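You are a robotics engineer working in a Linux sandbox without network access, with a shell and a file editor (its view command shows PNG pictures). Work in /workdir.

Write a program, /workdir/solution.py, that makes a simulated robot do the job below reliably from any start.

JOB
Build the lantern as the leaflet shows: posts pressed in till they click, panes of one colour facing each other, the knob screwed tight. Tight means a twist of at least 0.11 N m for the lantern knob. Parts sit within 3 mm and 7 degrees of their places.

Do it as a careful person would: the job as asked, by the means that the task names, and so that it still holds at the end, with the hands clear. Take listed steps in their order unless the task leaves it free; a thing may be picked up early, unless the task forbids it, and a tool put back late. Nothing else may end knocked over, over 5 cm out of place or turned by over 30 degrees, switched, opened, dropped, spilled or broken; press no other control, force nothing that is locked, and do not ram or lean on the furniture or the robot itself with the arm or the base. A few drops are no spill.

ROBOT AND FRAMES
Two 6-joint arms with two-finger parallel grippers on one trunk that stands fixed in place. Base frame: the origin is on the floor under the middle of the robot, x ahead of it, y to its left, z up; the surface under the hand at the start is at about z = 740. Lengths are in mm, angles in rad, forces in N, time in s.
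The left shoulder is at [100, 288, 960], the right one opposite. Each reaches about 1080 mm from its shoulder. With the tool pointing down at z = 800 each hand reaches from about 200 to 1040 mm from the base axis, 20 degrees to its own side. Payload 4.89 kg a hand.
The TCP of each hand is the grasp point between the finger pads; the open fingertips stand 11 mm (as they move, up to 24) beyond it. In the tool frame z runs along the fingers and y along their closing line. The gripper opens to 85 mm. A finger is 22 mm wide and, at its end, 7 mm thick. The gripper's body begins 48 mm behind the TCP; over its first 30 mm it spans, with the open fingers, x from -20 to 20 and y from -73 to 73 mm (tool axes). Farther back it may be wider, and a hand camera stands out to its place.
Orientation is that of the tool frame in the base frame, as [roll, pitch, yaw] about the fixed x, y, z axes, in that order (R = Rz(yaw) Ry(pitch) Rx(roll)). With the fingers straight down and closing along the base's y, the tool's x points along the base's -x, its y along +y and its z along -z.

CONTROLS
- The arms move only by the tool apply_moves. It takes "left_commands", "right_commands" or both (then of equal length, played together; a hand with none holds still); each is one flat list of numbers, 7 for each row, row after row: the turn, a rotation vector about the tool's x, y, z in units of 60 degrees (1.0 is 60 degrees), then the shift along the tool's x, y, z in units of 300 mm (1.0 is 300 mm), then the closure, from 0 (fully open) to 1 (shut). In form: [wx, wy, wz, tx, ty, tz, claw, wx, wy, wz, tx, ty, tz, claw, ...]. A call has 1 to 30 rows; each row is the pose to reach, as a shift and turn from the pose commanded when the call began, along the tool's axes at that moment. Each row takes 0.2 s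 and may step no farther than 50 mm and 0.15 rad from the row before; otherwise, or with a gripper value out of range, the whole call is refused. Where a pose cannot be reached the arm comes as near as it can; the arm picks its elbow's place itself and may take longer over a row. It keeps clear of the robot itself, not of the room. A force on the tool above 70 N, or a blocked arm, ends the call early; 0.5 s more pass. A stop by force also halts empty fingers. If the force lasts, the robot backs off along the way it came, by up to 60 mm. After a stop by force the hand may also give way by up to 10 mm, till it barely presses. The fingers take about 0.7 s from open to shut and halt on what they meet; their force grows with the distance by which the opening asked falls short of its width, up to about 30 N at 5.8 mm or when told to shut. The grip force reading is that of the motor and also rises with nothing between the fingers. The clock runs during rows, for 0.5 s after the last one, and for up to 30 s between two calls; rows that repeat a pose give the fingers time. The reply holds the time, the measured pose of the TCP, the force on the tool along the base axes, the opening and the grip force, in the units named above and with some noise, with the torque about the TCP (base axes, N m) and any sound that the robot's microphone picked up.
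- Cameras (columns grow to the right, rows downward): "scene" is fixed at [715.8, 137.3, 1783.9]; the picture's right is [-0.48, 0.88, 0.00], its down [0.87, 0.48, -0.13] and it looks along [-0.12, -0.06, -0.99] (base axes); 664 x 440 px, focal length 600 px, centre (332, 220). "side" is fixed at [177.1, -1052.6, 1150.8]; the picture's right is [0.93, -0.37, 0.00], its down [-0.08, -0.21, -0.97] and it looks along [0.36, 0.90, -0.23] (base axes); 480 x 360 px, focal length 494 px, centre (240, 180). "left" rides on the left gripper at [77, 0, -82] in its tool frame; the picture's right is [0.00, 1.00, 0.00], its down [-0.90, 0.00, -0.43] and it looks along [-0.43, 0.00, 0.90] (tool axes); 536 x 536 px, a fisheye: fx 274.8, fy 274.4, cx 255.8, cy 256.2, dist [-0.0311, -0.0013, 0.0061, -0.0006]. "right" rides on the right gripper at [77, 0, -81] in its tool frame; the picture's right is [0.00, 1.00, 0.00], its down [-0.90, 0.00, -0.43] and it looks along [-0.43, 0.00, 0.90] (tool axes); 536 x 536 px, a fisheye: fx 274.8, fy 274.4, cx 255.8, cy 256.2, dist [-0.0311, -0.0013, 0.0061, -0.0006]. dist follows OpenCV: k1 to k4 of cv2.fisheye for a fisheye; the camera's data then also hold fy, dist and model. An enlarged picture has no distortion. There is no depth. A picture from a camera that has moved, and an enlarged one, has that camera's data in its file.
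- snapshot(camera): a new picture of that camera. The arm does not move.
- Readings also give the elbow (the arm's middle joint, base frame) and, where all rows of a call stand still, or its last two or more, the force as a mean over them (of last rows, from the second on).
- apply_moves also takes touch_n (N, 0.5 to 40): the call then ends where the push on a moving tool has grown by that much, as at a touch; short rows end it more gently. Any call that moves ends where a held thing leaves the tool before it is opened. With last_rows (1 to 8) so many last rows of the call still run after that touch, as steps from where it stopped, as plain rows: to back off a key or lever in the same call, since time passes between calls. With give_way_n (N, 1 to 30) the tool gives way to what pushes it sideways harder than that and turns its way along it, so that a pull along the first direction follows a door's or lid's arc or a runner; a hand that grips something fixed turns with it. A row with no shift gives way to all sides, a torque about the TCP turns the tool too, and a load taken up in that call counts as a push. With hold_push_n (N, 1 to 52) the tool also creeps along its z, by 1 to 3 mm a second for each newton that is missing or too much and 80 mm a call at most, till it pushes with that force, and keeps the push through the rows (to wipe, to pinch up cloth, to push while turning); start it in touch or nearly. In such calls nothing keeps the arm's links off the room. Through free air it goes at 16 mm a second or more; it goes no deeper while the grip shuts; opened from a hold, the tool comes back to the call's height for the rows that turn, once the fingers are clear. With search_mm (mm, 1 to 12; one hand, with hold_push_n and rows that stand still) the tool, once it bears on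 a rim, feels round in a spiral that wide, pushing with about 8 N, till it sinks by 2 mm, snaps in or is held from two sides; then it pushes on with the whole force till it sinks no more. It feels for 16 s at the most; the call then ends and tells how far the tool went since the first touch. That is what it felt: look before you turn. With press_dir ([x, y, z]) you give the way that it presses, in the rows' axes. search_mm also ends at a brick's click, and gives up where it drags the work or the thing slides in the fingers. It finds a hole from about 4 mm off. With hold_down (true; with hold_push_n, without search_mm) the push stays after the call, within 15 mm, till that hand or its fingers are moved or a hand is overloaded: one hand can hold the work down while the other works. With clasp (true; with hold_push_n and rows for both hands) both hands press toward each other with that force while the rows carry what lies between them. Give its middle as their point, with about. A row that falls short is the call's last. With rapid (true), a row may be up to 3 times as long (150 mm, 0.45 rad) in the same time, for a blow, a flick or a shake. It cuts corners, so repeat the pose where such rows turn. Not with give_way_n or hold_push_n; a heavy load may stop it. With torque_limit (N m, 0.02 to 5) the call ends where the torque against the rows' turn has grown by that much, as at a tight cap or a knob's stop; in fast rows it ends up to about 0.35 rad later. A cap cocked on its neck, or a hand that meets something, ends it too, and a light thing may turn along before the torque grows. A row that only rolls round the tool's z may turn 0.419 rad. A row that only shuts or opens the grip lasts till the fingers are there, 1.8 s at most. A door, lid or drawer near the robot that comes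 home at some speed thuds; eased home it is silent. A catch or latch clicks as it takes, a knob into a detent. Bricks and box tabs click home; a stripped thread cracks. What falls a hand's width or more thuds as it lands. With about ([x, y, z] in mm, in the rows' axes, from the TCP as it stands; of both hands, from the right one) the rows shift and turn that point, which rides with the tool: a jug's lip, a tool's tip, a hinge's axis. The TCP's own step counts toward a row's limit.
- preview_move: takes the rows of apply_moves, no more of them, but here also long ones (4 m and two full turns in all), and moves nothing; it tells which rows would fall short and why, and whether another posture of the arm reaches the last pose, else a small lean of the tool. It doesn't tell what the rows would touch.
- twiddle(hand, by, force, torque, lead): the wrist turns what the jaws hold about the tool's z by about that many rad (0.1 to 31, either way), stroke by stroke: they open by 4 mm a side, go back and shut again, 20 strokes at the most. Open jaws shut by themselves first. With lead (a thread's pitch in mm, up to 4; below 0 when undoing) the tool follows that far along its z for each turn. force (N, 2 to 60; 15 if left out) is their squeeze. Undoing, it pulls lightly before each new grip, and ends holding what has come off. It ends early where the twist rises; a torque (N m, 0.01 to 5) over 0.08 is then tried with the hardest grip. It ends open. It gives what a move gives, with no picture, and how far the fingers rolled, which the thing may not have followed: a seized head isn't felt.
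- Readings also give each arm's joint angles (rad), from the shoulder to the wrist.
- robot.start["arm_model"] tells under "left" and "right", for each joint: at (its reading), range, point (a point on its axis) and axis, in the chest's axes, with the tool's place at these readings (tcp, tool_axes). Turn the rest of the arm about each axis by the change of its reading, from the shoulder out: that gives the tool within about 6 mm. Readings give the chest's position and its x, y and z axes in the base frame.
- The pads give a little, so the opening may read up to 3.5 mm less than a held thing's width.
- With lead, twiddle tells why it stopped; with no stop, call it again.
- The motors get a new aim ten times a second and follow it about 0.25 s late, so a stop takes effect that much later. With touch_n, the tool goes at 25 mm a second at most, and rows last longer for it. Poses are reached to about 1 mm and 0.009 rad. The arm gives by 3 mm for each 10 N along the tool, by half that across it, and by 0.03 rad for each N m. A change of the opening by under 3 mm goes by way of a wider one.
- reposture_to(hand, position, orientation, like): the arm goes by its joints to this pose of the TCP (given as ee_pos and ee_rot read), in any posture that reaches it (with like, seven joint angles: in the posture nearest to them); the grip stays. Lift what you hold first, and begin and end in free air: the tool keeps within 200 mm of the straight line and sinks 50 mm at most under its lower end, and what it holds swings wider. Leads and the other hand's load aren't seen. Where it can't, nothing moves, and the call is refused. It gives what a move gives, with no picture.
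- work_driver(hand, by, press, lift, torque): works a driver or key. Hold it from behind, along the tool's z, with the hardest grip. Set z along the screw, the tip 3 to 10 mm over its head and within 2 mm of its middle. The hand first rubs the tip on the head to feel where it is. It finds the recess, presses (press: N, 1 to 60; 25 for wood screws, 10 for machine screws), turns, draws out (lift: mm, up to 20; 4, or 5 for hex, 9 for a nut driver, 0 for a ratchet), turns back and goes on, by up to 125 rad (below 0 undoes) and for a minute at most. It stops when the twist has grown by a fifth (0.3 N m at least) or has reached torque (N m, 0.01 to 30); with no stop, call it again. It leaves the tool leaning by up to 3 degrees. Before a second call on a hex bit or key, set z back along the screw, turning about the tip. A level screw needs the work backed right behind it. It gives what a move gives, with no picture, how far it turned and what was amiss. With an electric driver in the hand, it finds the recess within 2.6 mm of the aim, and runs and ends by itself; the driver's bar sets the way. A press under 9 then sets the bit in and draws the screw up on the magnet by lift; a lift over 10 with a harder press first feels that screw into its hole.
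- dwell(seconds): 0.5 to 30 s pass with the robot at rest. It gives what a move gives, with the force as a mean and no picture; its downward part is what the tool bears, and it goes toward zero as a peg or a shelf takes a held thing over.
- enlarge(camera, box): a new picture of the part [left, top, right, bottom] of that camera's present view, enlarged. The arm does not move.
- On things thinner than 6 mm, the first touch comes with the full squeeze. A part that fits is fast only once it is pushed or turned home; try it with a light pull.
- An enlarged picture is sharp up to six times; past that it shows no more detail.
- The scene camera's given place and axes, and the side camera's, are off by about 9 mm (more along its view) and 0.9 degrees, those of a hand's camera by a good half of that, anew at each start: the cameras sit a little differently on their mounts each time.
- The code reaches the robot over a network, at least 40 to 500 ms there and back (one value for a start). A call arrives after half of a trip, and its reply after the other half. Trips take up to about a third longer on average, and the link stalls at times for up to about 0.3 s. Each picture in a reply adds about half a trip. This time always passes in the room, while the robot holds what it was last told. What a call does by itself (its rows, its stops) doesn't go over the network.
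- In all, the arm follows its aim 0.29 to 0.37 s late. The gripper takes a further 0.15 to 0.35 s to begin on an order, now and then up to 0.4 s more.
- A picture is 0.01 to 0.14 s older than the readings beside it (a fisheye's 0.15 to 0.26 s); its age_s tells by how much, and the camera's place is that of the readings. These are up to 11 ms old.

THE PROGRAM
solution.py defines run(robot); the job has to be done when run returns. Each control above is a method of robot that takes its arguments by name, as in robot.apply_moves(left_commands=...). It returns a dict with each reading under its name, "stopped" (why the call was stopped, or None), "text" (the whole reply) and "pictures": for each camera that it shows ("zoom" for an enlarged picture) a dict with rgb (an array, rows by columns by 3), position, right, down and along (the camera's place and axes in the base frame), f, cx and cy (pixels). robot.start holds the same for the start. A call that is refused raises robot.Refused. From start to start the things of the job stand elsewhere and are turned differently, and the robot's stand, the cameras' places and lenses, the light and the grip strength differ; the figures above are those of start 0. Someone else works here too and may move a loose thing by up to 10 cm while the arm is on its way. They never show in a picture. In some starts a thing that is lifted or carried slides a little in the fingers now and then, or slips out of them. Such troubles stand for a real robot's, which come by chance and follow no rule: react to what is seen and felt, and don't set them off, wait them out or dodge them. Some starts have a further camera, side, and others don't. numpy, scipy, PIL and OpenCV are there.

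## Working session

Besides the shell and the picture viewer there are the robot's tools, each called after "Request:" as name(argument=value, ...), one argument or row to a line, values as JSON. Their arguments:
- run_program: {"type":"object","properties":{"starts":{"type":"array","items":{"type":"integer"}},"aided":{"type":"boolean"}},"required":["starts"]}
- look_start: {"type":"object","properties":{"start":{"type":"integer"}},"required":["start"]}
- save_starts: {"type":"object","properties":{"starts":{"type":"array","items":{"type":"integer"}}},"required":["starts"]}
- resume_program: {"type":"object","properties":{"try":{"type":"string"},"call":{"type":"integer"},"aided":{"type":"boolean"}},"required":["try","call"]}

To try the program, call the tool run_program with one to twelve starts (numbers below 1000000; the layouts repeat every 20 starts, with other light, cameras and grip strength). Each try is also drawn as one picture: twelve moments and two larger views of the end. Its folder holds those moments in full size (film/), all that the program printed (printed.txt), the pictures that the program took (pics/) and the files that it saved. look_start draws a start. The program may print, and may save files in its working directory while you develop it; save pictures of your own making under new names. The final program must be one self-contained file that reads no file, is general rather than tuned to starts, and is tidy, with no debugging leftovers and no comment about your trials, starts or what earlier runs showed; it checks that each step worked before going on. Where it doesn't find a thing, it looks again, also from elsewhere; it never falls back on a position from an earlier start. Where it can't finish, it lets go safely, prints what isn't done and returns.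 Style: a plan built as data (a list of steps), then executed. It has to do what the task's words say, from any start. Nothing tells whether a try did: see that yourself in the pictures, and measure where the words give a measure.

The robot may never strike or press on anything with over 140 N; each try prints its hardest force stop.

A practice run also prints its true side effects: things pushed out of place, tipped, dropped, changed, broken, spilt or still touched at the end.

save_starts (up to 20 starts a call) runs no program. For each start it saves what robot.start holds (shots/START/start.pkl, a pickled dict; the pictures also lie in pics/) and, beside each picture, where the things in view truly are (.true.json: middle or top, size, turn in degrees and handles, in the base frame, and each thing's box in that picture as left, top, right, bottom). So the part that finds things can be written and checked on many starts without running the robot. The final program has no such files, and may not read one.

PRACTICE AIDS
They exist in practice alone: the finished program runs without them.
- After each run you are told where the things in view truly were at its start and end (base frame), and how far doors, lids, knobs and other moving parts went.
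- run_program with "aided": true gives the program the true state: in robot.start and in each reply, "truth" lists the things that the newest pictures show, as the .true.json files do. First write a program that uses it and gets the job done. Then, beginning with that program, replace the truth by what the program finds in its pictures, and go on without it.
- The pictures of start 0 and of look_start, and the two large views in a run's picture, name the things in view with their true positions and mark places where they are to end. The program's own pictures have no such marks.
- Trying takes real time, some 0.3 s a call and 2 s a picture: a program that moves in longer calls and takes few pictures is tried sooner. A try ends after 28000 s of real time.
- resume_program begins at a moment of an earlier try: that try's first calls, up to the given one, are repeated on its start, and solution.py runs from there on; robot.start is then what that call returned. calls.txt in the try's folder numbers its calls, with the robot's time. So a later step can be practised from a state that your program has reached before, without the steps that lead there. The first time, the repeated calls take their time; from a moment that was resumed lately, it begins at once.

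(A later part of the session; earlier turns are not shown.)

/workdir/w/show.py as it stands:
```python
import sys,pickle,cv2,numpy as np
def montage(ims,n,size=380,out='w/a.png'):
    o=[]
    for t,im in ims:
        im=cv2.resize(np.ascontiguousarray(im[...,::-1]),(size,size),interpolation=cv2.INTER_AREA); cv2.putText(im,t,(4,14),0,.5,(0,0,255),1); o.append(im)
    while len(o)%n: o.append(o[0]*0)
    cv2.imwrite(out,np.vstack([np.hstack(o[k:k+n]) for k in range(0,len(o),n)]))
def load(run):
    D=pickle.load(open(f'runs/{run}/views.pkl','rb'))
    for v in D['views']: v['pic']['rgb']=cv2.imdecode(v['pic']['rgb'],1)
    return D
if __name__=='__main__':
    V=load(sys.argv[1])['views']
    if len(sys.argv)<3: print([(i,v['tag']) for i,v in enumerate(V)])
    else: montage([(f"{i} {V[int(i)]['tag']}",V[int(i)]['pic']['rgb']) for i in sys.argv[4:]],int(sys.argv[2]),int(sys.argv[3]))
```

```bash
cd /workdir && cat src/c_vision.py src/d_hand.py
```

```text
# ---------------------------------------------------------------- vision

def camera_pose(picture):
    u, _, v = np.linalg.svd(np.array([picture[key] for key in ("right", "down", "along")]).T)
    return Pose(picture["position"], u @ v)


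def pixels(lens, points):
    """Pixel coordinates of points given in the camera's frame."""
    x, y, z = np.moveaxis(points, -1, 0)
    if lens.get("dist") is None:
        scale = 1 / np.maximum(z, 1.0)
    else:
        radius = np.hypot(x, y) + 1e-9
        angle = np.arctan2(radius, z)
        scale = angle * (1 + sum(k * angle ** (2 * i + 2) for i, k in enumerate(lens["dist"]))) / radius
    return np.stack([lens["cx"] + lens["f"] * x * scale, lens["cy"] + lens.get("fy", lens["f"]) * y * scale], -1)


class View:
    """A picture with the camera's pose, its colour measures and the regions that are hidden."""

    def __init__(self, picture, camera, white):
        self.lens, self.camera = picture, camera
        self.rgb = (picture["rgb"] / white).astype(np.float32)
        self.clear = np.zeros(self.rgb.shape[:2], np.uint8)
        self.clear[3:-3, 3:-3] = 1
        if picture.get("dist") is not None:
            rows, columns = np.indices(self.clear.shape)
            self.clear[np.hypot(columns - picture["cx"], rows - picture["cy"]) > 280] = 0
        self.tints = {}

    def tint(self, name):
        if name not in self.tints:
            r, g, b = cv2.split(cv2.GaussianBlur(self.rgb, (0, 0), 0.6))
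            self.tints[name] = TINTS[name](r, g, b, r + g + b + 0.2)
        return self.tints[name]

    def project(self, points):
        return pixels(self.lens, self.camera.inverse()(points))

    def without(self, solids):
        """The same view with the regions covered by these convex solids (world points) marked hidden."""
        view = copy.copy(self)
        view.clear = self.clear.copy()
        for corners in solids:
            hull = cv2.convexHull(np.clip(self.project(corners), -9000, 9000).astype(np.int32))
            cv2.fillConvexPoly(view.clear, hull, 0)
        return view

    def shows(self, uv):
        return map_coordinates(self.clear, [uv[..., 1], uv[..., 0]], order=0) > 0

    def sample(self, tint, points):
        """The colour measure, between 0 and 1, at those of the world points that are in view."""
        uv = self.project(points)
        return np.clip(map_coordinates(self.tint(tint), uv[self.shows(uv)].T[::-1], order=1), 0, 1)

    def flat(self, image, xs, ys, z):
        """The image resampled on a level grid at height z, and where that grid is in view."""
        uv = self.project(np.stack([*np.meshgrid(xs, ys, indexing="ij"), np.full((len(xs), len(ys)), z)], -1))
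        uv = uv.astype(np.float32)
        return cv2.remap(image, uv, None, cv2.INTER_LINEAR), cv2.remap(self.clear, uv, None, cv2.INTER_NEAREST)


def candidates(views, edges, centre, radius, yaws, cell, count=3):
    """The likeliest upright poses of an outline within the radius round the centre, best first."""
    pad = int(max(np.hypot(*edge.points[:, :2].T).max() for edge in edges) / cell) + 4
    steps = np.arange(-int(radius / cell) - pad, int(radius / cell) + pad + 1) * cell
    xs, ys, size = centre[0] + steps, centre[1] + steps, len(steps) - 2 * pad
    slopes, scores = {}, np.zeros((len(yaws), size, size), np.float32)
    for edge in edges:
        for point, outward in list(zip(edge.points, edge.outward))[::2]:
            key = edge.tint, round(point[2] / cell)
            if key not in slopes:
                levels = [view.flat(np.clip(view.tint(edge.tint), 0, 1), xs, ys, centre[2] + point[2])
                          for view in views]
                slopes[key] = -sum(np.array(np.gradient(cv2.GaussianBlur(level, (0, 0), 1.0))) * seen
                                   for level, seen in levels)
            for score, yaw in zip(scores, yaws):
                c, s = np.cos(yaw), np.sin(yaw)
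                i, j = (pad + round(v / cell) for v in (c * point[0] - s * point[1], s * point[0] + c * point[1]))
                normal = c * outward[0] - s * outward[1], s * outward[0] + c * outward[1]
                for slope, share in zip(slopes[key], normal):
                    score += np.float32(share) * slope[i:i + size, j:j + size]
    best, found = scores.max(0), []
    for _ in range(count):
        i, j = np.unravel_index(best.argmax(), best.shape)
        found.append(Pose([xs[pad + i], ys[pad + j], centre[2]], spin(yaws[scores[:, i, j].argmax()])))
        cv2.circle(best, (int(j), int(i)), 6, -1.0, -1)
    return found


def match(view, edges, pose, reach):
    """Looks across each visible edge point for the colour step; pose is the part's in the camera's frame.

    Gives the points, the steps' pixels, the normals in mm per pixel, and the steps' strengths.
    """
    eye, rows = pose.inverse().p, [(np.zeros((0, 3)), np.zeros((0, 2)), np.zeros((0, 2)), np.zeros(0))]
    for tint in sorted({edge.tint for edge in edges}):
        shown = []
        for edge in (edge for edge in edges if edge.tint == tint):
            ray = eye - edge.points
            slant = (ray * edge.outward).sum(1) / np.linalg.norm(ray, axis=1)
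            keep = (slant > edge.slant[0]) & (slant < edge.slant[1]) & (edge.front is None or ray @ edge.front > 0)
            shown.append(np.stack([edge.points, edge.along, edge.outward], 1)[keep])
        points, along, outward = np.concatenate(shown).transpose(1, 0, 2)
        uv = pixels(view.lens, pose(points))
        tangent = pixels(view.lens, pose(points + 0.1 * along)) - uv
        tangent /= np.linalg.norm(tangent, axis=1, keepdims=True)
        normal = tangent[:, ::-1] * [1, -1]
        normal *= np.sign(((pixels(view.lens, pose(points + 0.1 * outward)) - uv) * normal).sum(1))[:, None]
        keep = view.shows(uv - 3 * normal) & view.shows(uv + 3 * normal)
        if not keep.any():
            continue
        points, uv, tangent, normal = points[keep], uv[keep], tangent[keep], normal[keep]
        scale = np.linalg.norm(eye - points, axis=1) / view.lens["f"]
        if view.lens.get("dist") is None:
            scale *= pose(points)[:, 2] / np.linalg.norm(eye - points, axis=1)
        span = np.maximum(reach / scale, 2.0)[:, None]
        offsets = np.arange(-int(span.max()) - 5, int(span.max()) + 5.1, 0.5)
        spots = uv[:, None, None] + offsets[:, None, None] * normal[:, None, None] \
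            + np.arange(-1.5, 2)[:, None] * tangent[:, None, None]
        profile = map_coordinates(view.tint(tint), [spots[..., 1], spots[..., 0]], order=1, mode="nearest").mean(2)
        drop = -9 * gaussian_filter1d(profile, 2.0, axis=1, order=1)
        peaks = (drop >= np.roll(drop, 1, 1)) & (drop >= np.roll(drop, -1, 1)) & (abs(offsets) <= span)
        merit = np.where(peaks, np.minimum(drop, 1.5) * (1 - 0.5 * (offsets / span) ** 2), 0)
        each, i = np.arange(len(uv)), np.clip(merit.argmax(1), 1, len(offsets) - 2)
        before, peak, after = drop[each, i - 1], drop[each, i], drop[each, i + 1]
        offset = offsets[i] + np.clip(0.25 * (before - after) / np.minimum(before - 2 * peak + after, -1e-6), -0.5, 0.5)
        strength = np.clip((peak - 0.1) / 0.3, 0, 1) * (merit[each, i] > 0)
        rows.append((points, uv + offset[:, None] * normal, normal * scale[:, None], strength))
    return [np.concatenate(column) for column in zip(*rows)]


def adjust(sights, poses_for, spread, reach):
    """Finds the numbers x, expected near 0 with the given spread, that lay the edges on the pictures.

    Each sight is a view with edges; poses_for(x) gives the pose of the edges in each view's camera frame.
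    Also gives the share of the edge points that agree.
    """
    spread = np.array(spread, float)
    x, free, agreement = np.zeros(len(spread)), np.flatnonzero(spread), 0.0
    for span in (reach, max(reach / 2, 1.0), max(reach / 4, 1.0), 1.0):
        matches = [match(view, edges, pose, span) for (view, edges), pose in zip(sights, poses_for(x))]

        def misses(x):
            return np.concatenate([((pixels(view.lens, pose(points)) - spots) * normals).sum(1) for
                                   (view, _), pose, (points, spots, normals, _) in zip(sights, poses_for(x), matches)])

        strength = np.concatenate([m[3] for m in matches])
        pixel = np.concatenate([np.linalg.norm(m[2], axis=1) for m in matches])
        start, miss = x.copy(), misses(x)
        slope = np.array([(misses(x + 1e-3 * spread * (np.arange(len(x)) == k)) - miss) / 1e-3 for k in free]).T
        for width in (span, span / 2, span / 3, span / 4):
            left = miss + slope @ ((x - start)[free] / spread[free])
            weight = strength / (1 + (left / np.maximum(width, 0.5 * pixel)) ** 2) ** 2 / 0.3 ** 2
            step = np.linalg.solve(slope.T * weight @ slope + np.eye(len(free)),
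                                   -slope.T @ (weight * left) - x[free] / spread[free])
            x[free] += step * spread[free]
        closeness = np.exp(-0.5 * (misses(x) / np.maximum(0.4, 0.7 * pixel)) ** 2)
        agreement = (strength * closeness).sum() / max(len(miss), 12)
    return x, float(agreement)


def fit(sights, guess, spread, reach=4.0, pivot=(0, 0, 0)):
    """The pose near the guess that fits the sights, and the share of the outline that agrees."""
    seen = [view.camera.inverse() * guess for view, _ in sights]
    x, agreement = adjust(sights, lambda x: [pose.nudged(x, pivot) for pose in seen], spread, reach)
    return guess.nudged(x, pivot), agreement


def colour_share(views, part, pose):
    """How well the part's patches show their colours if it has this pose, from 0 to 1."""
    shares = [np.concatenate([view.sample(tint, pose(points)) for view in views]) - wanted
              for points, tint, wanted in part.patches]
    return float(np.prod([min(1.0, 1.2 - abs(share.mean())) if len(share) else 0.7 for share in shares]))


def search(views, part, guess, radius, cell, any_turn=False, count=3):
    """Upright poses of the part round the guess, each with how well it explains the views, best first."""
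    if not part.period:
        turns = np.zeros(1)
    elif any_turn:
        turns = np.arange(-part.period / 2, part.period / 2, 0.07)
    else:
        turns = np.zeros(1) if part is POST else np.arange(-3, 4) * 0.04
    spread, found = [4, 4, 0, part.lean, 0, 0.05 if len(turns) > 1 else 0], []
    for view in views:
        for pose in candidates([view], part.edges, guess.p, radius, guess.yaw + turns, cell, count):
            if all(apart(pose.p, other.p) > cell for other, _ in found):
                pose, agreement = fit([(each, part.edges) for each in views], pose, spread, 3 if part.rack else 6)
                found.append((pose, agreement * colour_share(views, part, pose)))
    return sorted(found, key=lambda result: -result[1])


def search_fallen(views, part, centre, radius, known):
    """Poses of the part round the centre, standing or fallen, each with how well it explains the views, best first.

    The known solids are not mistaken for it.
    """
    tumble, masked, found = TUMBLES[part], [view.without(known) for view in views], []
    spread = [6, 6, 6, 0.12, 0.12, 0.12] if part.rack else [6, 6, 0, 0, 0, 0.2]
    shifts = box(range(-12, 13, 4), range(-6, 7, 3), [0]) if part is POST else np.zeros((1, 3))
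    for roll, pitch, height in tumble.lies:
        lie = Pose(R=turn([roll, pitch, 0])) * Pose(-part.middle)
        edges = placed(tumble.edges, lie)
        for spot, yaw in product(candidates(masked, edges, [*centre[:2], TABLE + height], radius,
                                            np.arange(0, 6.28, 0.1), 3.0, 4), (0, np.pi)[:1 + (pitch > 1)]):
            pose = max((spot * Pose(shift, spin(yaw)) for shift in shifts),
                       key=lambda pose: colour_share(views, tumble, pose * lie) - 0.005 * apart(pose.p, spot.p))
            for reach in (8, 3):
                pose, agreement = fit([(view, edges) for view in views], pose, spread, reach)
            found.append((pose * lie, agreement * colour_share(views, tumble, pose * lie)))
    return sorted(found, key=lambda result: -result[1])


# ---------------------------------------------------------------- one arm with its camera

def gripper_solids(width):
    """Convex pieces of the gripper in the tool frame: first those that its camera sees, then the others."""
    tip = np.sqrt(57.15 ** 2 - (width / 2 - 5) ** 2) - 33.15
    seen = [box(20, 20, (-70, -47))]
    for side in (-1, 1):
        inner = side * width / 2
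        seen.append(box(12, (inner, inner + side * 10), (tip + 1, tip - 40)))
        seen.append(np.r_[box(15, (inner + side * 4, inner + side * 26), (tip - 38, tip - 50)),
                          box(20, (side * 8, side * (56 + 0.2 * width)), (-65, -80))])
    return seen, [box((-54, -20), 13, (-82, -120)), box((65, 98), 13, (-79, -115)), drum(39, (-100, -200)),
                  drum(65, (-200, -300))]


@lru_cache
def gripper_faces(width):
    seen, unseen = gripper_solids(width)
    return [np.unique(ConvexHull(solid).equations.round(4), axis=0) for solid in seen + unseen]


def clearance(tool, opening, obstacles):
    """The least gap between the gripper in this pose and the points of obstacles."""
    points = tool.inverse()(obstacles)
    points = points[np.hypot(points[:, 0], points[:, 1]) < 130]
    gaps = [(points @ faces[:, :3].T + faces[:, 3]).max(1) for faces in gripper_faces(opening)]
    return float(np.min(gaps, initial=99.0))


class Hand:
    def __init__(self, robot, side):
        self.robot, self.side, self.sign = robot, side, 1 if side == "left" else -1
        self.sounds = ""
        self.read(robot.start)
        self.start = self.tool.p
        self.shoulder = np.add(robot.start["chest position"], robot.start["arm_model"][side]["point"][0])
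        self.aim, self.doubt, self.opening = self.tool, np.full(3, 0.5), 85.0
        self.lens = robot.start["pictures"][side]
        self.mount = self.tool.inverse() * camera_pose(self.lens)
        self.correction = Pose()
        first = View(self.lens, camera_pose(self.lens), 1.0)
        colours, seen = first.flat(first.rgb, np.arange(330, 760, 8.0), np.arange(-450, 450, 8.0), TABLE)
        colours = colours[seen > 0]
        self.white = np.median(colours[colours.sum(1) > 0.8 * np.median(colours.sum(1))], axis=0)
        self.load, self.hold, self.source = None, None, None  # the part held, its pose in the tool, where it was

    def read(self, reply):
        def reading(name):
            return np.array(reply[f"{self.side}_{name}"], float)

        self.tool = Pose(reading("ee_pos"), Rotation.from_euler("xyz", reading("ee_rot")).as_matrix())
        self.width, self.torque = float(reading("gripper_width")), reading("ft_torque")
        self.wrist = self.sign * reading("joint angles")[-1]
        self.stopped = reply.get("stopped")
        self.sounds += "".join(row for row in reply.get("text", "").splitlines() if row.startswith("heard"))

    def commands(self, poses):
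        """The poses as rows of a call; they refer to the commanded pose."""
        back, rows = self.aim.inverse(), []
        for pose in poses:
            step = back * pose
            rows += [*turn_of(step.R) / (np.pi / 3), *step.p / 300, 1 - self.opening / 85]
        return {f"{self.side}_commands": [float(v) for v in rows]}

    def reaches(self, goals):
        """Whether the arm could go straight through these poses in turn."""
        poses = [pose for leg in zip([self.aim, *goals], goals) for pose in waypoints(*leg, 999)[::-8][::-1]]
        return "fall short" not in self.robot.preview_move(**self.commands(poses))["text"]

    def play(self, poses, **options):
        """Runs one call through the poses and keeps track of the commanded pose."""
        path = [self.aim, *poses]
        self.read(self.robot.apply_moves(**self.commands(poses), **options))
        end = poses[-1]
        if self.stopped or "hold_push_n" in options or np.linalg.norm(self.tool.p - end.p) > 6:
            self.resume(min(path[::-1], key=lambda pose: apart(pose.p, self.tool.p)))
        elif np.linalg.norm(end.p - self.aim.p) > 3:
            gain = self.doubt / (self.doubt + (0.25 if "touch_n" in options else 3.0))
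            self.aim = Pose(end.p + gain * (self.tool.p - end.p), end.R @ turn(0.1 * turn_of(end.R.T @ self.tool.R)))
            self.doubt = (1 - gain) * self.doubt + 0.02
        else:
            self.aim = end

    def resume(self, expected):
        """After a call that ended by itself, takes the commanded pose from the expected and the measured one."""
        if apart(expected.p, self.tool.p) < 3 and np.linalg.norm(turn_of(expected.R.T @ self.tool.R)) < 0.03:
            self.aim, self.doubt = expected.at_height(self.tool.p[2]), self.doubt + [0.1, 0.1, 4.0]
        else:
            self.aim, self.doubt = self.tool, np.full(3, 4.0)

    def follow(self, legs, rest=0, **options):
        """Moves straight through each (pose, mm per row) in turn, then rests for so many rows."""
        poses, here = [], self.aim
        for goal, step in legs:
            poses += waypoints(here, goal, step)
            here = goal
        poses += [here] * rest
        while poses:
            size = len(poses) if len(poses) <= 30 else min(30, len(poses) - rest - 1)
            if np.linalg.norm(poses[0].p - self.aim.p) > 49.5:
                raise Trouble(f"the {self.side} hand fell short of its path")
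            self.play(poses[:size], **options)
            poses = [] if self.stopped else poses[size:]
        if self.load and self.width < max(1.2, self.load.width - 5):
            part, self.load = self.load, None
            raise Lost(part, "slipped out of the fingers")
        if self.stopped and not options:
            raise Trouble(f"the {self.side} hand was stopped on its way")

    def feel(self, goal, force, rest=0):
        """Moves slowly to the goal; tells whether it touched something on the way."""
        self.follow([(goal, 5.0)], rest, touch_n=force)
        return bool(self.stopped)

    def grip(self, opening):
        self.opening = opening
        self.play([self.aim])

    def close_on(self, part, hold, source):
        opening = self.opening
        self.grip(0)
        if not max(1.2, part.width - 4) < self.width < part.width + 2.5:
            self.grip(opening)
            raise Trouble(f"the fingers did not close on the {part.name}")
        self.load, self.hold, self.source = part, hold, source

    def roll(self, angle, step, **options):
        """Turns the tool about its own axis, clockwise as seen from behind."""
        count = int(abs(angle) / step) + 1
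        self.play([self.aim * Pose(R=spin(angle * k / count)) for k in range(1, count + 1)], **options)

    def twist(self):
        """The torque that the wrist bears about the vertical, as a mean of some readings."""
        torques = []
        for _ in range(5):
            self.read(self.robot.dwell(seconds=0.5))
            torques.append(self.torque[2])
        return float(np.mean(torques))

    def look(self, points=None):
        """A view of these world points, enlarged, or else the camera's whole picture."""
        for _ in range(3):
            expected = self.tool * self.mount
            if points is None:
                picture = self.robot.snapshot(camera=self.side)["pictures"][self.side]
            else:
                uv = np.clip(pixels(self.lens, (expected * self.correction).inverse()(points)), 0, 536)
                size = np.clip(np.ptp(uv, axis=0).max(), 60, 400)
                corner = np.clip((uv.min(0) + uv.max(0) - size) / 2, 0, 536 - size)
                window = [int(v) for v in (*corner, *(corner + size))]
                picture = self.robot.enlarge(camera=self.side, box=window)["pictures"]["zoom"]
            camera = camera_pose(picture)
            self.tool = camera * self.mount.inverse()
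            if np.linalg.norm(camera.p - expected.p) < 0.35:
                break
        view = View(picture, camera * self.correction, self.white)
        return view.without([self.tool(solid) for solid in gripper_solids(self.width)[0]])

    def stretch(self, tool):
        """How far the arm is extended with the tool in this pose."""
        wrist = tool([0, 0, -WRIST]) - self.shoulder
        return float(np.hypot(np.sqrt(max(wrist[:2] @ wrist[:2] - 134 ** 2, 0)) - 100, wrist[2]))

    def wrist_joints(self, tool):
        """The middles of the wrist's joints with the tool in this pose; the last is the end of the forearm."""
        wrist = tool([0, 0, -WRIST])
        bearing = np.arctan2(*(wrist - self.shoulder)[1::-1])
        left = spin(bearing + self.sign * np.arcsin(min(1, 134 / apart(wrist, self.shoulder))))[:, 1]
        link = np.cross(tool.R[:, 2], left)
        bend = wrist - 100 * link / np.linalg.norm(link)
        return np.array([wrist, bend, bend + 127 * self.sign * left])

    def within_reach(self, tool):
        """This pose, drawn level toward the shoulder as far as needed."""
        while self.stretch(tool) > STRETCH:
            tool = tool.shifted(0.01 * (self.shoulder - tool.p) * [1, 1, 0])
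        return tool

    def easy_yaw(self, point):
        return 0.4 * np.arctan2(point[1] - self.shoulder[1], point[0] - self.shoulder[0])
```

```bash
cd /workdir && cat w/pics.py w/cams.py w/mk.sh; ls w; awk '$2>440 && $2<640' runs/041_start122/calls.txt | tr '\n' ';'; ls runs/041_start122/pics | grep png | sed -n 95,175p | tr '\n' ' '
```

```text
import sys,glob,cv2
sys.path.insert(0,'w')
from show import montage
run=sys.argv[1]
montage([(i,cv2.imread(glob.glob(f'runs/{run}/pics/{int(i):03d}_*.png')[0])[...,::-1]) for i in sys.argv[4:]],int(sys.argv[2]),int(sys.argv[3]))
import sys,json,glob,numpy as np
run=sys.argv[1]
for i in sys.argv[2:]:
    f=glob.glob(f'runs/{run}/pics/{int(i):03d}_*.json')[0]; d=json.load(open(f)); print(i,f.split('_')[-1],np.round(d['position']),np.round(d['along'],2))
#!/bin/bash
cd /workdir; cat src/[a-g]_*.py > w/final.py
if [ "$1" = final ]; then cp w/final.py solution.py; else cat w/final.py $1 w/devtail.py > solution.py; fi
python3 -c "import solution" && wc -l w/final.py
a.png
b.png
bench.py
c1.png
c2.png
cal0.pkl
cams.py
cat.py
confirms.pkl
core.py
devtail.py
drops.py
e1.py
e10.py
e2.py
e3.py
e4.py
e5.py
e6.py
e7.py
e8.py
e9.py
ed.py
errs.py
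exp_servo.py
explib.py
explib2.py
final.py
gather.py
geo.py
hood.pkl
knob.pkl
lg.sh
m_closer.py
m_drop.py
m_drop2.py
m_knob.py
m_knob2.py
m_knob3.py
m_off.py
m_pane.py
m_post.py
m_scene0.png
m_scene1.png
m_scene2.png
m_scene3.png
m_short.py
m_survey.py
meas.py
mk.sh
mont.py
old031.py
pics.py
play.py
rs.sh
show.py
slides.py
solution_drop_build.py
t1.py
t10.py
t11.py
t12.py
t13.py
t14.py
t15.py
t16.py
t16_0.pkl
t16_1.pkl
t17.py
t18.py
t2.py
t3.py
t4.py
t40.py
t41.py
t42.pkl
t42.py
t43.py
t44.pkl
t44.py
t45.py
t46.py
t47.py
t48.py
t49.pkl
t49.py
t5.py
t50.py
t51.py
t52.py
t53.py
t54.py
t55.py
t6.py
t7.py
t8.py
t9.py
vt.py
236 441.1 s apply_moves;237 441.2 s enlarge;238 442.3 s apply_moves;239 444.9 s apply_moves;240 450.4 s apply_moves;241 451.8 s apply_moves;242 455.4 s apply_moves;243 455.5 s enlarge;244 455.8 s enlarge;245 460.3 s apply_moves;246 460.4 s enlarge;247 460.6 s enlarge;248 463.1 s apply_moves;249 463.3 s enlarge;250 463.5 s enlarge;251 465.3 s apply_moves;252 469.9 s apply_moves;253 472.1 s apply_moves;254 472.2 s enlarge;255 473.7 s apply_moves;256 480.1 s apply_moves;257 480.3 s enlarge;258 481.4 s apply_moves;259 484.0 s apply_moves;260 489.3 s apply_moves;261 490.7 s apply_moves;262 494.3 s apply_moves;263 494.5 s enlarge;264 494.7 s enlarge;265 497.8 s apply_moves;266 501.8 s apply_moves;267 501.9 s enlarge;268 502.2 s enlarge;269 503.7 s apply_moves;270 506.7 s apply_moves;271 508.9 s apply_moves;272 509.0 s enlarge;273 511.2 s apply_moves;274 516.2 s apply_moves;275 516.3 s enlarge;276 519.6 s apply_moves;277 519.7 s enlarge;278 520.9 s apply_moves;279 523.7 s apply_moves;280 525.3 s apply_moves;281 526.7 s apply_moves;282 526.8 s enlarge;283 527.0 s enlarge;284 533.1 s apply_moves;285 534.4 s apply_moves;286 535.8 s apply_moves;287 535.9 s enlarge;288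 536.1 s enlarge;289 542.2 s apply_moves;290 543.5 s apply_moves;291 544.9 s apply_moves;292 548.9 s apply_moves;293 549.0 s enlarge;294 549.2 s enlarge;295 552.5 s apply_moves;296 552.7 s enlarge;297 552.9 s enlarge;298 554.0 s apply_moves;299 556.6 s apply_moves;300 558.1 s apply_moves;301 559.5 s apply_moves;302 559.6 s enlarge;303 559.9 s enlarge;304 566.0 s apply_moves;305 567.2 s apply_moves;306 568.6 s apply_moves;307 568.7 s enlarge;308 569.0 s enlarge;309 575.1 s apply_moves;310 576.3 s apply_moves;311 577.7 s apply_moves;312 581.7 s apply_moves;313 581.9 s enlarge;314 582.1 s enlarge;315 585.4 s apply_moves;316 585.5 s enlarge;317 585.8 s enlarge;318 586.9 s apply_moves;319 589.7 s apply_moves;320 590.9 s apply_moves;321 592.3 s apply_moves;322 592.5 s enlarge;323 592.7 s enlarge;324 598.8 s apply_moves;325 600.0 s apply_moves;326 601.4 s apply_moves;327 601.5 s enlarge;328 601.7 s enlarge;329 607.8 s apply_moves;330 609.1 s apply_moves;331 610.3 s apply_moves;332 614.3 s apply_moves;333 614.4 s enlarge;334 614.6 s enlarge;335 617.9 s apply_moves;336 618.1 s enlarge;337 618.3 s enlarge;338 619.4 s apply_moves;339 622.0 s apply_moves;340 623.6 s apply_moves;341 625.0 s apply_moves;342 625.1 s enlarge;343 625.3 s enlarge;344 631.4 s apply_moves;345 632.7 s apply_moves;346 634.1 s apply_moves;347 634.2 s enlarge;348 634.4 s enlarge;253_zoom.png 260_zoom.png 261_zoom.png 262_zoom.png 264_zoom.png 266_zoom.png 270_zoom.png 274_zoom.png 280_zoom.png 281_zoom.png 283_zoom.png 284_zoom.png 286_zoom.png 287_zoom.png 292_zoom.png 295_zoom.png 302_zoom.png 303_zoom.png 306_zoom.png 307_zoom.png 311_zoom.png 314_zoom.png 317_zoom.png 322_zoom.png 323_zoom.png 327_zoom.png 328_zoom.png 334_zoom.png 335_zoom.png 337_zoom.png 338_zoom.png 343_zoom.png 344_zoom.png 348_zoom.png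 349_zoom.png 355_zoom.png 356_zoom.png 358_zoom.png 359_zoom.png 364_zoom.png 365_zoom.png 369_zoom.png 370_zoom.png 376_zoom.png 377_zoom.png 379_zoom.png 380_zoom.png 385_zoom.png 386_zoom.png 390_zoom.png 391_zoom.png 397_zoom.png 398_zoom.png 400_zoom.png 401_zoom.png 406_zoom.png 407_zoom.png 411_zoom.png 412_zoom.png 417_zoom.png 420_zoom.png 421_zoom.png 426_zoom.png 427_zoom.png 431_zoom.png 432_zoom.png 437_zoom.png 438_zoom.png 443_zoom.png 444_zoom.png 447_zoom.png 448_zoom.png 452_zoom.png 453_zoom.png 456_zoom.png 457_zoom.png 461_zoom.png 462_zoom.png 465_zoom.png 466_zoom.png 470_zoom.png 
```

```bash
cd /workdir && ls runs/041_start122/pics | grep png | sed -n 80,110p | tr '\n' ' '; python3 w/cams.py 041_start122 $(ls runs/041_start122/pics | grep png | sed -n 85,125p | cut -c1-3); cat w/devtail.py; cat w/show.py; cat w/rs.sh w/lg.sh
```

```text
216_zoom.png 217_zoom.png 219_zoom.png 220_zoom.png 223_zoom.png 227_zoom.png 228_zoom.png 231_zoom.png 238_zoom.png 239_zoom.png 241_zoom.png 243_zoom.png 248_zoom.png 249_zoom.png 252_zoom.png 253_zoom.png 260_zoom.png 261_zoom.png 262_zoom.png 264_zoom.png 266_zoom.png 270_zoom.png 274_zoom.png 280_zoom.png 281_zoom.png 283_zoom.png 284_zoom.png 286_zoom.png 287_zoom.png 292_zoom.png 295_zoom.png 227 zoom.json [589. 383. 894.] [ 0.12 -0.41 -0.9 ]
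228 zoom.json [589. 383. 894.] [ 0.12 -0.41 -0.9 ]
231 zoom.json [ 704.  118. 1064.] [ 0.06 -0.42 -0.9 ]
238 zoom.json [ 702.  119. 1054.] [ 0.07 -0.43 -0.9 ]
239 zoom.json [ 702.  119. 1054.] [ 0.07 -0.43 -0.9 ]
241 zoom.json [ 704.  415. 1041.] [ 0.12 -0.41 -0.9 ]
243 zoom.json [ 647.  399. 1040.] [ 0.12 -0.41 -0.9 ]
248 zoom.json [677. 409. 895.] [ 0.12 -0.41 -0.9 ]
249 zoom.json [677. 409. 895.] [ 0.12 -0.41 -0.9 ]
252 zoom.json [ 608.  103. 1066.] [ 0.07 -0.42 -0.9 ]
253 zoom.json [ 608.  103. 1066.] [ 0.07 -0.42 -0.9 ]
260 zoom.json [ 608.  104. 1055.] [ 0.07 -0.42 -0.9 ]
261 zoom.json [ 608.  104. 1055.] [ 0.07 -0.42 -0.9 ]
262 zoom.json [ 608.  104. 1055.] [ 0.07 -0.42 -0.9 ]
264 zoom.json [ 661.  402. 1039.] [ 0.12 -0.41 -0.9 ]
266 zoom.json [ 604.  386. 1040.] [ 0.12 -0.41 -0.9 ]
270 zoom.json [633. 395. 895.] [ 0.12 -0.41 -0.9 ]
274 zoom.json [ 600.  -24. 1066.] [ 0.43  0.07 -0.9 ]
280 zoom.json [ 599.  -25. 1055.] [ 0.43  0.07 -0.9 ]
281 zoom.json [ 599.  -25. 1055.] [ 0.43  0.07 -0.9 ]
283 zoom.json [ 748.  429. 1039.] [ 0.12 -0.42 -0.9 ]
284 zoom.json [ 748.  429. 1039.] [ 0.12 -0.42 -0.9 ]
286 zoom.json [ 690.  412. 1039.] [ 0.12 -0.42 -0.9 ]
287 zoom.json [ 690.  412. 1039.] [ 0.12 -0.42 -0.9 ]
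292 zoom.json [722. 422. 895.] [ 0.12 -0.42 -0.9 ]
295 zoom.json [ 584.   70. 1066.] [ 0.42  0.07 -0.9 ]
302 zoom.json [ 583.   71. 1056.] [ 0.43  0.07 -0.9 ]
303 zoom.json [ 583.   71. 1056.] [ 0.43  0.07 -0.9 ]
306 zoom.json [ 703. -117.  947.] [ 0.38 -0.2  -0.9 ]
307 zoom.json [ 703. -117.  947.] [ 0.38 -0.2  -0.9 ]
311 zoom.json [ 705. -115.  845.] [ 0.38 -0.2  -0.9 ]
314 zoom.json [ 610.  -94. 1030.] [ 0.42  0.07 -0.91]
317 zoom.json [ 582.   71. 1029.] [ 0.43  0.07 -0.9 ]
322 zoom.json [582.  74. 970.] [ 0.44  0.04 -0.9 ]
323 zoom.json [582.  74. 970.] [ 0.44  0.04 -0.9 ]
327 zoom.json [582.  74. 970.] [ 0.44  0.04 -0.9 ]
328 zoom.json [582.  74. 970.] [ 0.44  0.04 -0.9 ]
334 zoom.json [ 607.  -85. 1034.] [ 0.45  0.01 -0.89]
335 zoom.json [ 607.  -85. 1034.] [ 0.45  0.01 -0.89]
337 zoom.json [ 581.   79. 1025.] [ 0.44  0.02 -0.9 ]
338 zoom.json [ 581.   79. 1025.] [ 0.44  0.02 -0.9 ]


# ==== development tail
import pickle, time, traceback, sys
_run=run
def run(robot):
    LOG=open('log.txt','w'); OUT=[]; S={'T':robot.start.get('truth') or [],'t':0,'n':0,'B':None}
    np.set_printoptions(precision=2,suppress=True,linewidth=200)
    def log(*a): print(*a,file=LOG,flush=True)
    G=Builder.__init__.__globals__
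    def P(p): return f"[{p.p[0]:.1f} {p.p[1]:.1f} {p.p[2]:.1f} y{np.degrees(p.yaw):.1f}]"
    def rel(h): return f"[{h.p[0]:.2f} {h.p[1]:.2f} {h.p[2]:.1f} r{np.degrees(turn_of(h.R@pointing_down(0))).round(1)}]"
    def tr(name,p):
        c=[t for t in S['T'] if t['name'].endswith(name) or name in t['name'] and name=='post holder']
        if not c: return ''
        t=min(c,key=lambda t:apart(t['centre'],p.p))
        return f"true({t['centre'][0]-p.p[0]:+.1f} {t['centre'][1]-p.p[1]:+.1f} {t['foot_top_z'][0]-p.p[2]:+.1f} y{np.degrees(nearest(np.radians(t['yaw'])-p.yaw,QUARTER)):+.1f} t{t['tilt']})"
    class Proxy:
        start=robot.start; Refused=robot.Refused
        def __getattr__(s,k):
            def f(**a):
                r=getattr(robot,k)(**a); S['n']+=1; S['t']=r.get('t',S['t'])
                T=r.get('truth')
                if T: S['T']=T+[u for u in S['T'] if u['name'] not in {t['name'] for t in T}]
                x=[l[:130] for l in r.get('text','').split('\n') if l and not l.startswith(('left_','right_','chest','t:','left j','right j','stops so far'))]
                x=[l[:100] for l in x]; x=[('touch' if 'as much as was asked' in l else l) for l in x]
                if x and k not in('enlarge','snapshot','preview_move'):
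                    h=S['B'].hand; log(f'      #{S["n"]} {S["t"]} {k}',r.get(h.side+'_ee_pos'),'F',r.get(h.side+'_wrist_force'),'w',r.get(h.side+'_gripper_width'),x)
                return r
            return f
    def wrap(cls,name,after):
        old=getattr(cls,name)
        def new(self,*a,**k):
            r=old(self,*a,**k); after(self,r,*a); return r
        setattr(cls,name,new)
    oi=Builder.__init__
    def init(self,r): S['B']=self; oi(self,r)
    Builder.__init__=init
    def onlook(h,view,*a):
        pic=dict(view.lens); pic['rgb']=cv2.imencode('.png',pic['rgb'],[cv2.IMWRITE_PNG_COMPRESSION,1])[1]; B=S['B']
        t=lambda p:None if p is None else (p.p.copy(),p.R.copy())
        OUT.append(dict(side=h.side,tag=sys._getframe(2).f_code.co_name,pic=pic,camera=t(view.camera),tool=t(h.tool),width=h.width,white=h.white,truth=S['T'],
            base=t(B.base),built=[(p.name,t(q)) for p,q in B.built],load=h.load and h.load.name,hold=t(h.hold),call=S['n'],fits=[]))
    wrap(Hand,'look',onlook)
    of=G['fit']
    def fit2(sights,guess,*a,**k):
        p,q=of(sights,guess,*a,**k); S['q']=q; S['fit']=p
        if OUT: OUT[-1]['fits'].append(((guess.p,guess.R),(p.p,p.R),q))
        return p,q
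    G['fit']=fit2
    oa=G['adjust']
    def adj2(*a):
        x,q=oa(*a); S['aq']=q; return x,q
    G['adjust']=adj2
    def bestq(): return max([f[2] for f in OUT[-1]['fits']] or [0])
    V=lambda: f'v{len(OUT)-1} q{bestq():.2f}'
    wrap(Builder,'find_base',lambda B,r:log('  base',V(),P(B.base),tr('base',B.base)))
    wrap(Builder,'calibrate',lambda B,r,h:log('  calib',h.side,h.correction.p,np.degrees(turn_of(h.correction.R)),'q%.2f'%S['aq'],P(B.base),tr('base',B.base)))
    wrap(Builder,'survey',lambda B,r,*a:log('  survey',f'v{len(OUT)-1}',*[f'\n     {p.name} {P(v[0])} {tr(p.name,v[0])}' if v else f'\n     {p.name} NONE' for p,v in B.sightings.items()]))
    wrap(Builder,'hover_over',lambda B,r,p,g:log('  look',B.hand.side,V(),*((P(r[0]),tr(p.name,r[0])) if r else ('MISS',P(g)))))
    wrap(Builder,'take',lambda B,r,p:log('  took',V(),P(B.hand.source),'w',B.hand.width,'hold',rel(B.hand.hold)))
    wrap(Builder,'measure_hold',lambda B,r:B.hand.load.seen_edge_on or log('  hold',V(),rel(B.hand.hold),tr(B.hand.load.name,B.hand.tool*B.hand.hold)))
    wrap(Builder,'measure_lantern',lambda B,r:log('  lantern',V(),P(B.base),'moved %.1f'%r,tr('base',B.base),'' if not(B.hand.load and B.hand.load.seen_edge_on) else '\n  hold '+V()+' '+rel(B.hand.hold)+' '+tr(B.hand.load.name,B.hand.tool*B.hand.hold)))
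    wrap(Builder,'work_in',lambda B,r,pl,*a:log('  lowered',r,((B.hand.tool*B.hand.hold).p-pl.p).round(1),tr(B.hand.load.name,pl)))
    wrap(Builder,'confirm',lambda B,r,p,pl:log('  confirm',V(),(S['fit'].p-(B.base*pl).p)[:2].round(1),tr(p.name,B.base*pl)))
    def fall(part,p):
        c=[t for t in S['T'] if t['name'].endswith(part.name)]; m=p(part.middle)
        t=min(c,key=lambda t:np.linalg.norm(t['centre']-m)) if c else None
        return f"{m.round()} t{np.degrees(p.tilt):.0f}"+(f" true({(t['centre']-m).round()} t{t['tilt']})" if t else '')
    osf=G['search_fallen']
    def sf(views,part,centre,radius,known):
        F=osf(views,part,centre,radius,known); K=[]; OUT[-1]["fallen"]=(part.name,centre,radius,known)
        for p,q in F:
            if q>.15 and all(apart(p(part.middle),o(part.middle))>28 for o,_ in K): K.append((p,q))
        log(f'    search r{radius} v{len(OUT)-1}',*[f'| q{q:.2f} {fall(part,p)}' for p,q in K if p.tilt>.09 or not part.rack or part is not POST][:3]); return F
    G['search_fallen']=sf
    ocarry=Rescue.carry
    def carry(R,pick,target):
        log(f'    carry #{S["n"]} cost {pick.cost:.1f} open {pick.opening} tip {pick.tip:.2f} at {pick.hold.inverse()([0,0,PAD]).round()} tool {P(pick.entering)} lean {np.pi-pick.entering.tilt:.2f} -> {P(target)} tilt {target.tilt:.2f} tool {P(target*pick.hold.inverse())}')
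        ocarry(R,pick,target)
    Rescue.carry=carry
    wrap(Rescue,"drag",lambda R,r,by:log("    dragged",by.round()))
    wrap(Rescue,"measure_rack",lambda R,r:log("    rack q%.2f"%S["q"],P(R.builder.racks[R.part.rack]),tr(R.part.rack.name,R.builder.racks[R.part.rack])))
    wrap(Rescue,'run',lambda R,r:log('    rescue over #',S['n']))
    def ontwist(h,r):
        x=robot.dwell(seconds=0.5); S['n']+=1
        log('      twist %.3f'%r,'wrist %.2f'%h.wrist,h.tool.p,'F',x[h.side+'_wrist_force'],'w',h.width,h.sounds)
    wrap(Hand,'twist',ontwist)
    op=Hand.play
    def play(h,poses,**o):
        op(h,poses,**o)
        if 'hold_push_n' in o: log('      wiggled to',h.tool.p)
    Hand.play=play
    ot=robot.twiddle
    def tw(s,**a):
        r=ot(**a); S['n']+=1; h=S['B'].hand
        log(f'      #{S["n"]} twiddle',r.get(h.side+'_ee_pos'),r.get(h.side+'_ee_rot'),'T',r.get(h.side+'_ft_torque'),'w',r.get(h.side+'_gripper_width'),r.get('fingers rolled'),[l for l in r['text'].split('\n') if l and not l.startswith(('left_','right_','chest','t:','left j','right j','stops so far'))])
        return r
    Proxy.twiddle=tw
    oc=G['carry_out']
    def co(B,title,*a):
        log(f'{title} (#{S["n"]} t={S["t"]})'); return oc(B,title,*a)
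    G['carry_out']=co
    G['print']=lambda *a,**k:(log('!!',*a),sys.stdout.write(' '.join(map(str,a))+'\n')) if not k else __builtins__['print'](*a,**k) if isinstance(__builtins__,dict) else __builtins__.print(*a,**k)
    try: _run(Proxy())
    finally: pickle.dump(dict(views=OUT),open('views.pkl','wb'))
import sys,pickle,cv2,numpy as np
def montage(ims,n,size=380,out='w/a.png'):
    o=[]
    for t,im in ims:
        im=cv2.resize(np.ascontiguousarray(im[...,::-1]),(size,size),interpolation=cv2.INTER_AREA); cv2.putText(im,t,(4,14),0,.5,(0,0,255),1); o.append(im)
    while len(o)%n: o.append(o[0]*0)
    cv2.imwrite(out,np.vstack([np.hstack(o[k:k+n]) for k in range(0,len(o),n)]))
def load(run):
    D=pickle.load(open(f'runs/{run}/views.pkl','rb'))
    for v in D['views']: v['pic']['rgb']=cv2.imdecode(v['pic']['rgb'],1)
    return D
if __name__=='__main__':
    V=load(sys.argv[1])['views']
    if len(sys.argv)<3: print([(i,v['tag']) for i,v in enumerate(V)])
    else: montage([(f"{i} {V[int(i)]['tag']}",V[int(i)]['pic']['rgb']) for i in sys.argv[4:]],int(sys.argv[2]),int(sys.argv[3]))
#!/bin/bash
# usage: rs.sh RUN_startN : short log of rescues
grep -E "^slide|^press|^screw|^stand|carry|!!|search|dragged|leant|lowered False|rescue over|rack q" runs/$1/log.txt | sed 's/  */ /g' | sed 's/\(| q[^|]*\)|.*/\1/' | awk '/not in sight/{n++} n<1 || /FAILED/' | grep -v "slipped out" | cut -c1-${2:-190}
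#!/bin/bash
# usage: lg.sh RUN FROM-PATTERN NLINES
sed -n "/^$2/,\$p" runs/$1/log.txt | grep -v -E "^     [a-z]|^  (lantern|confirm|took)" | sed 's/  */ /g' | cut -c1-${4:-230} | head -$3
```

```bash
cd /workdir && python3 w/pics.py 041_start122 4 380 306 307 311 314 317 322 323 327 328 334 335 337
```

```text
(no output)
```

View /workdir/w/a.png

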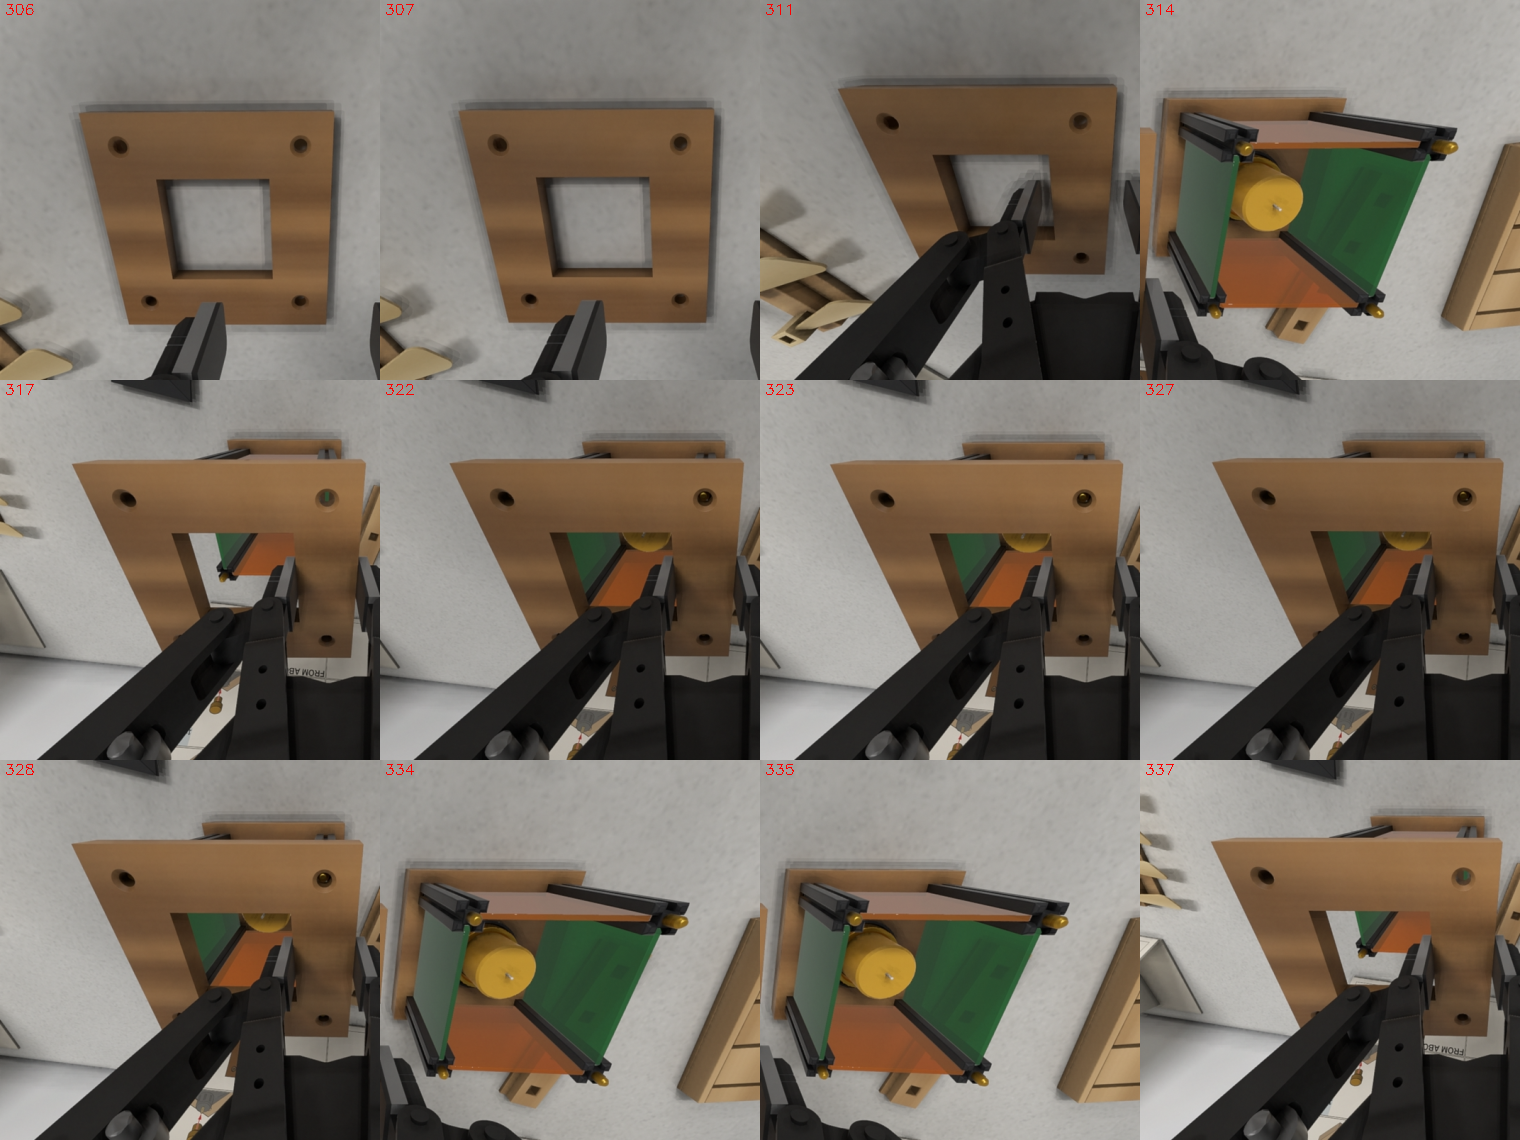

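Request:
save_starts(
  starts=[122,126,131],
)

```text
shots/122: start.pkl, pics/000_scene.true.json, pics/000_right.true.json, pics/000_left.true.json, pics/000_side.true.json
shots/126: start.pkl, pics/000_scene.true.json, pics/000_right.true.json, pics/000_left.true.json, pics/000_side.true.json
shots/131: start.pkl, pics/000_scene.true.json, pics/000_right.true.json, pics/000_left.true.json, pics/000_side.true.json
```

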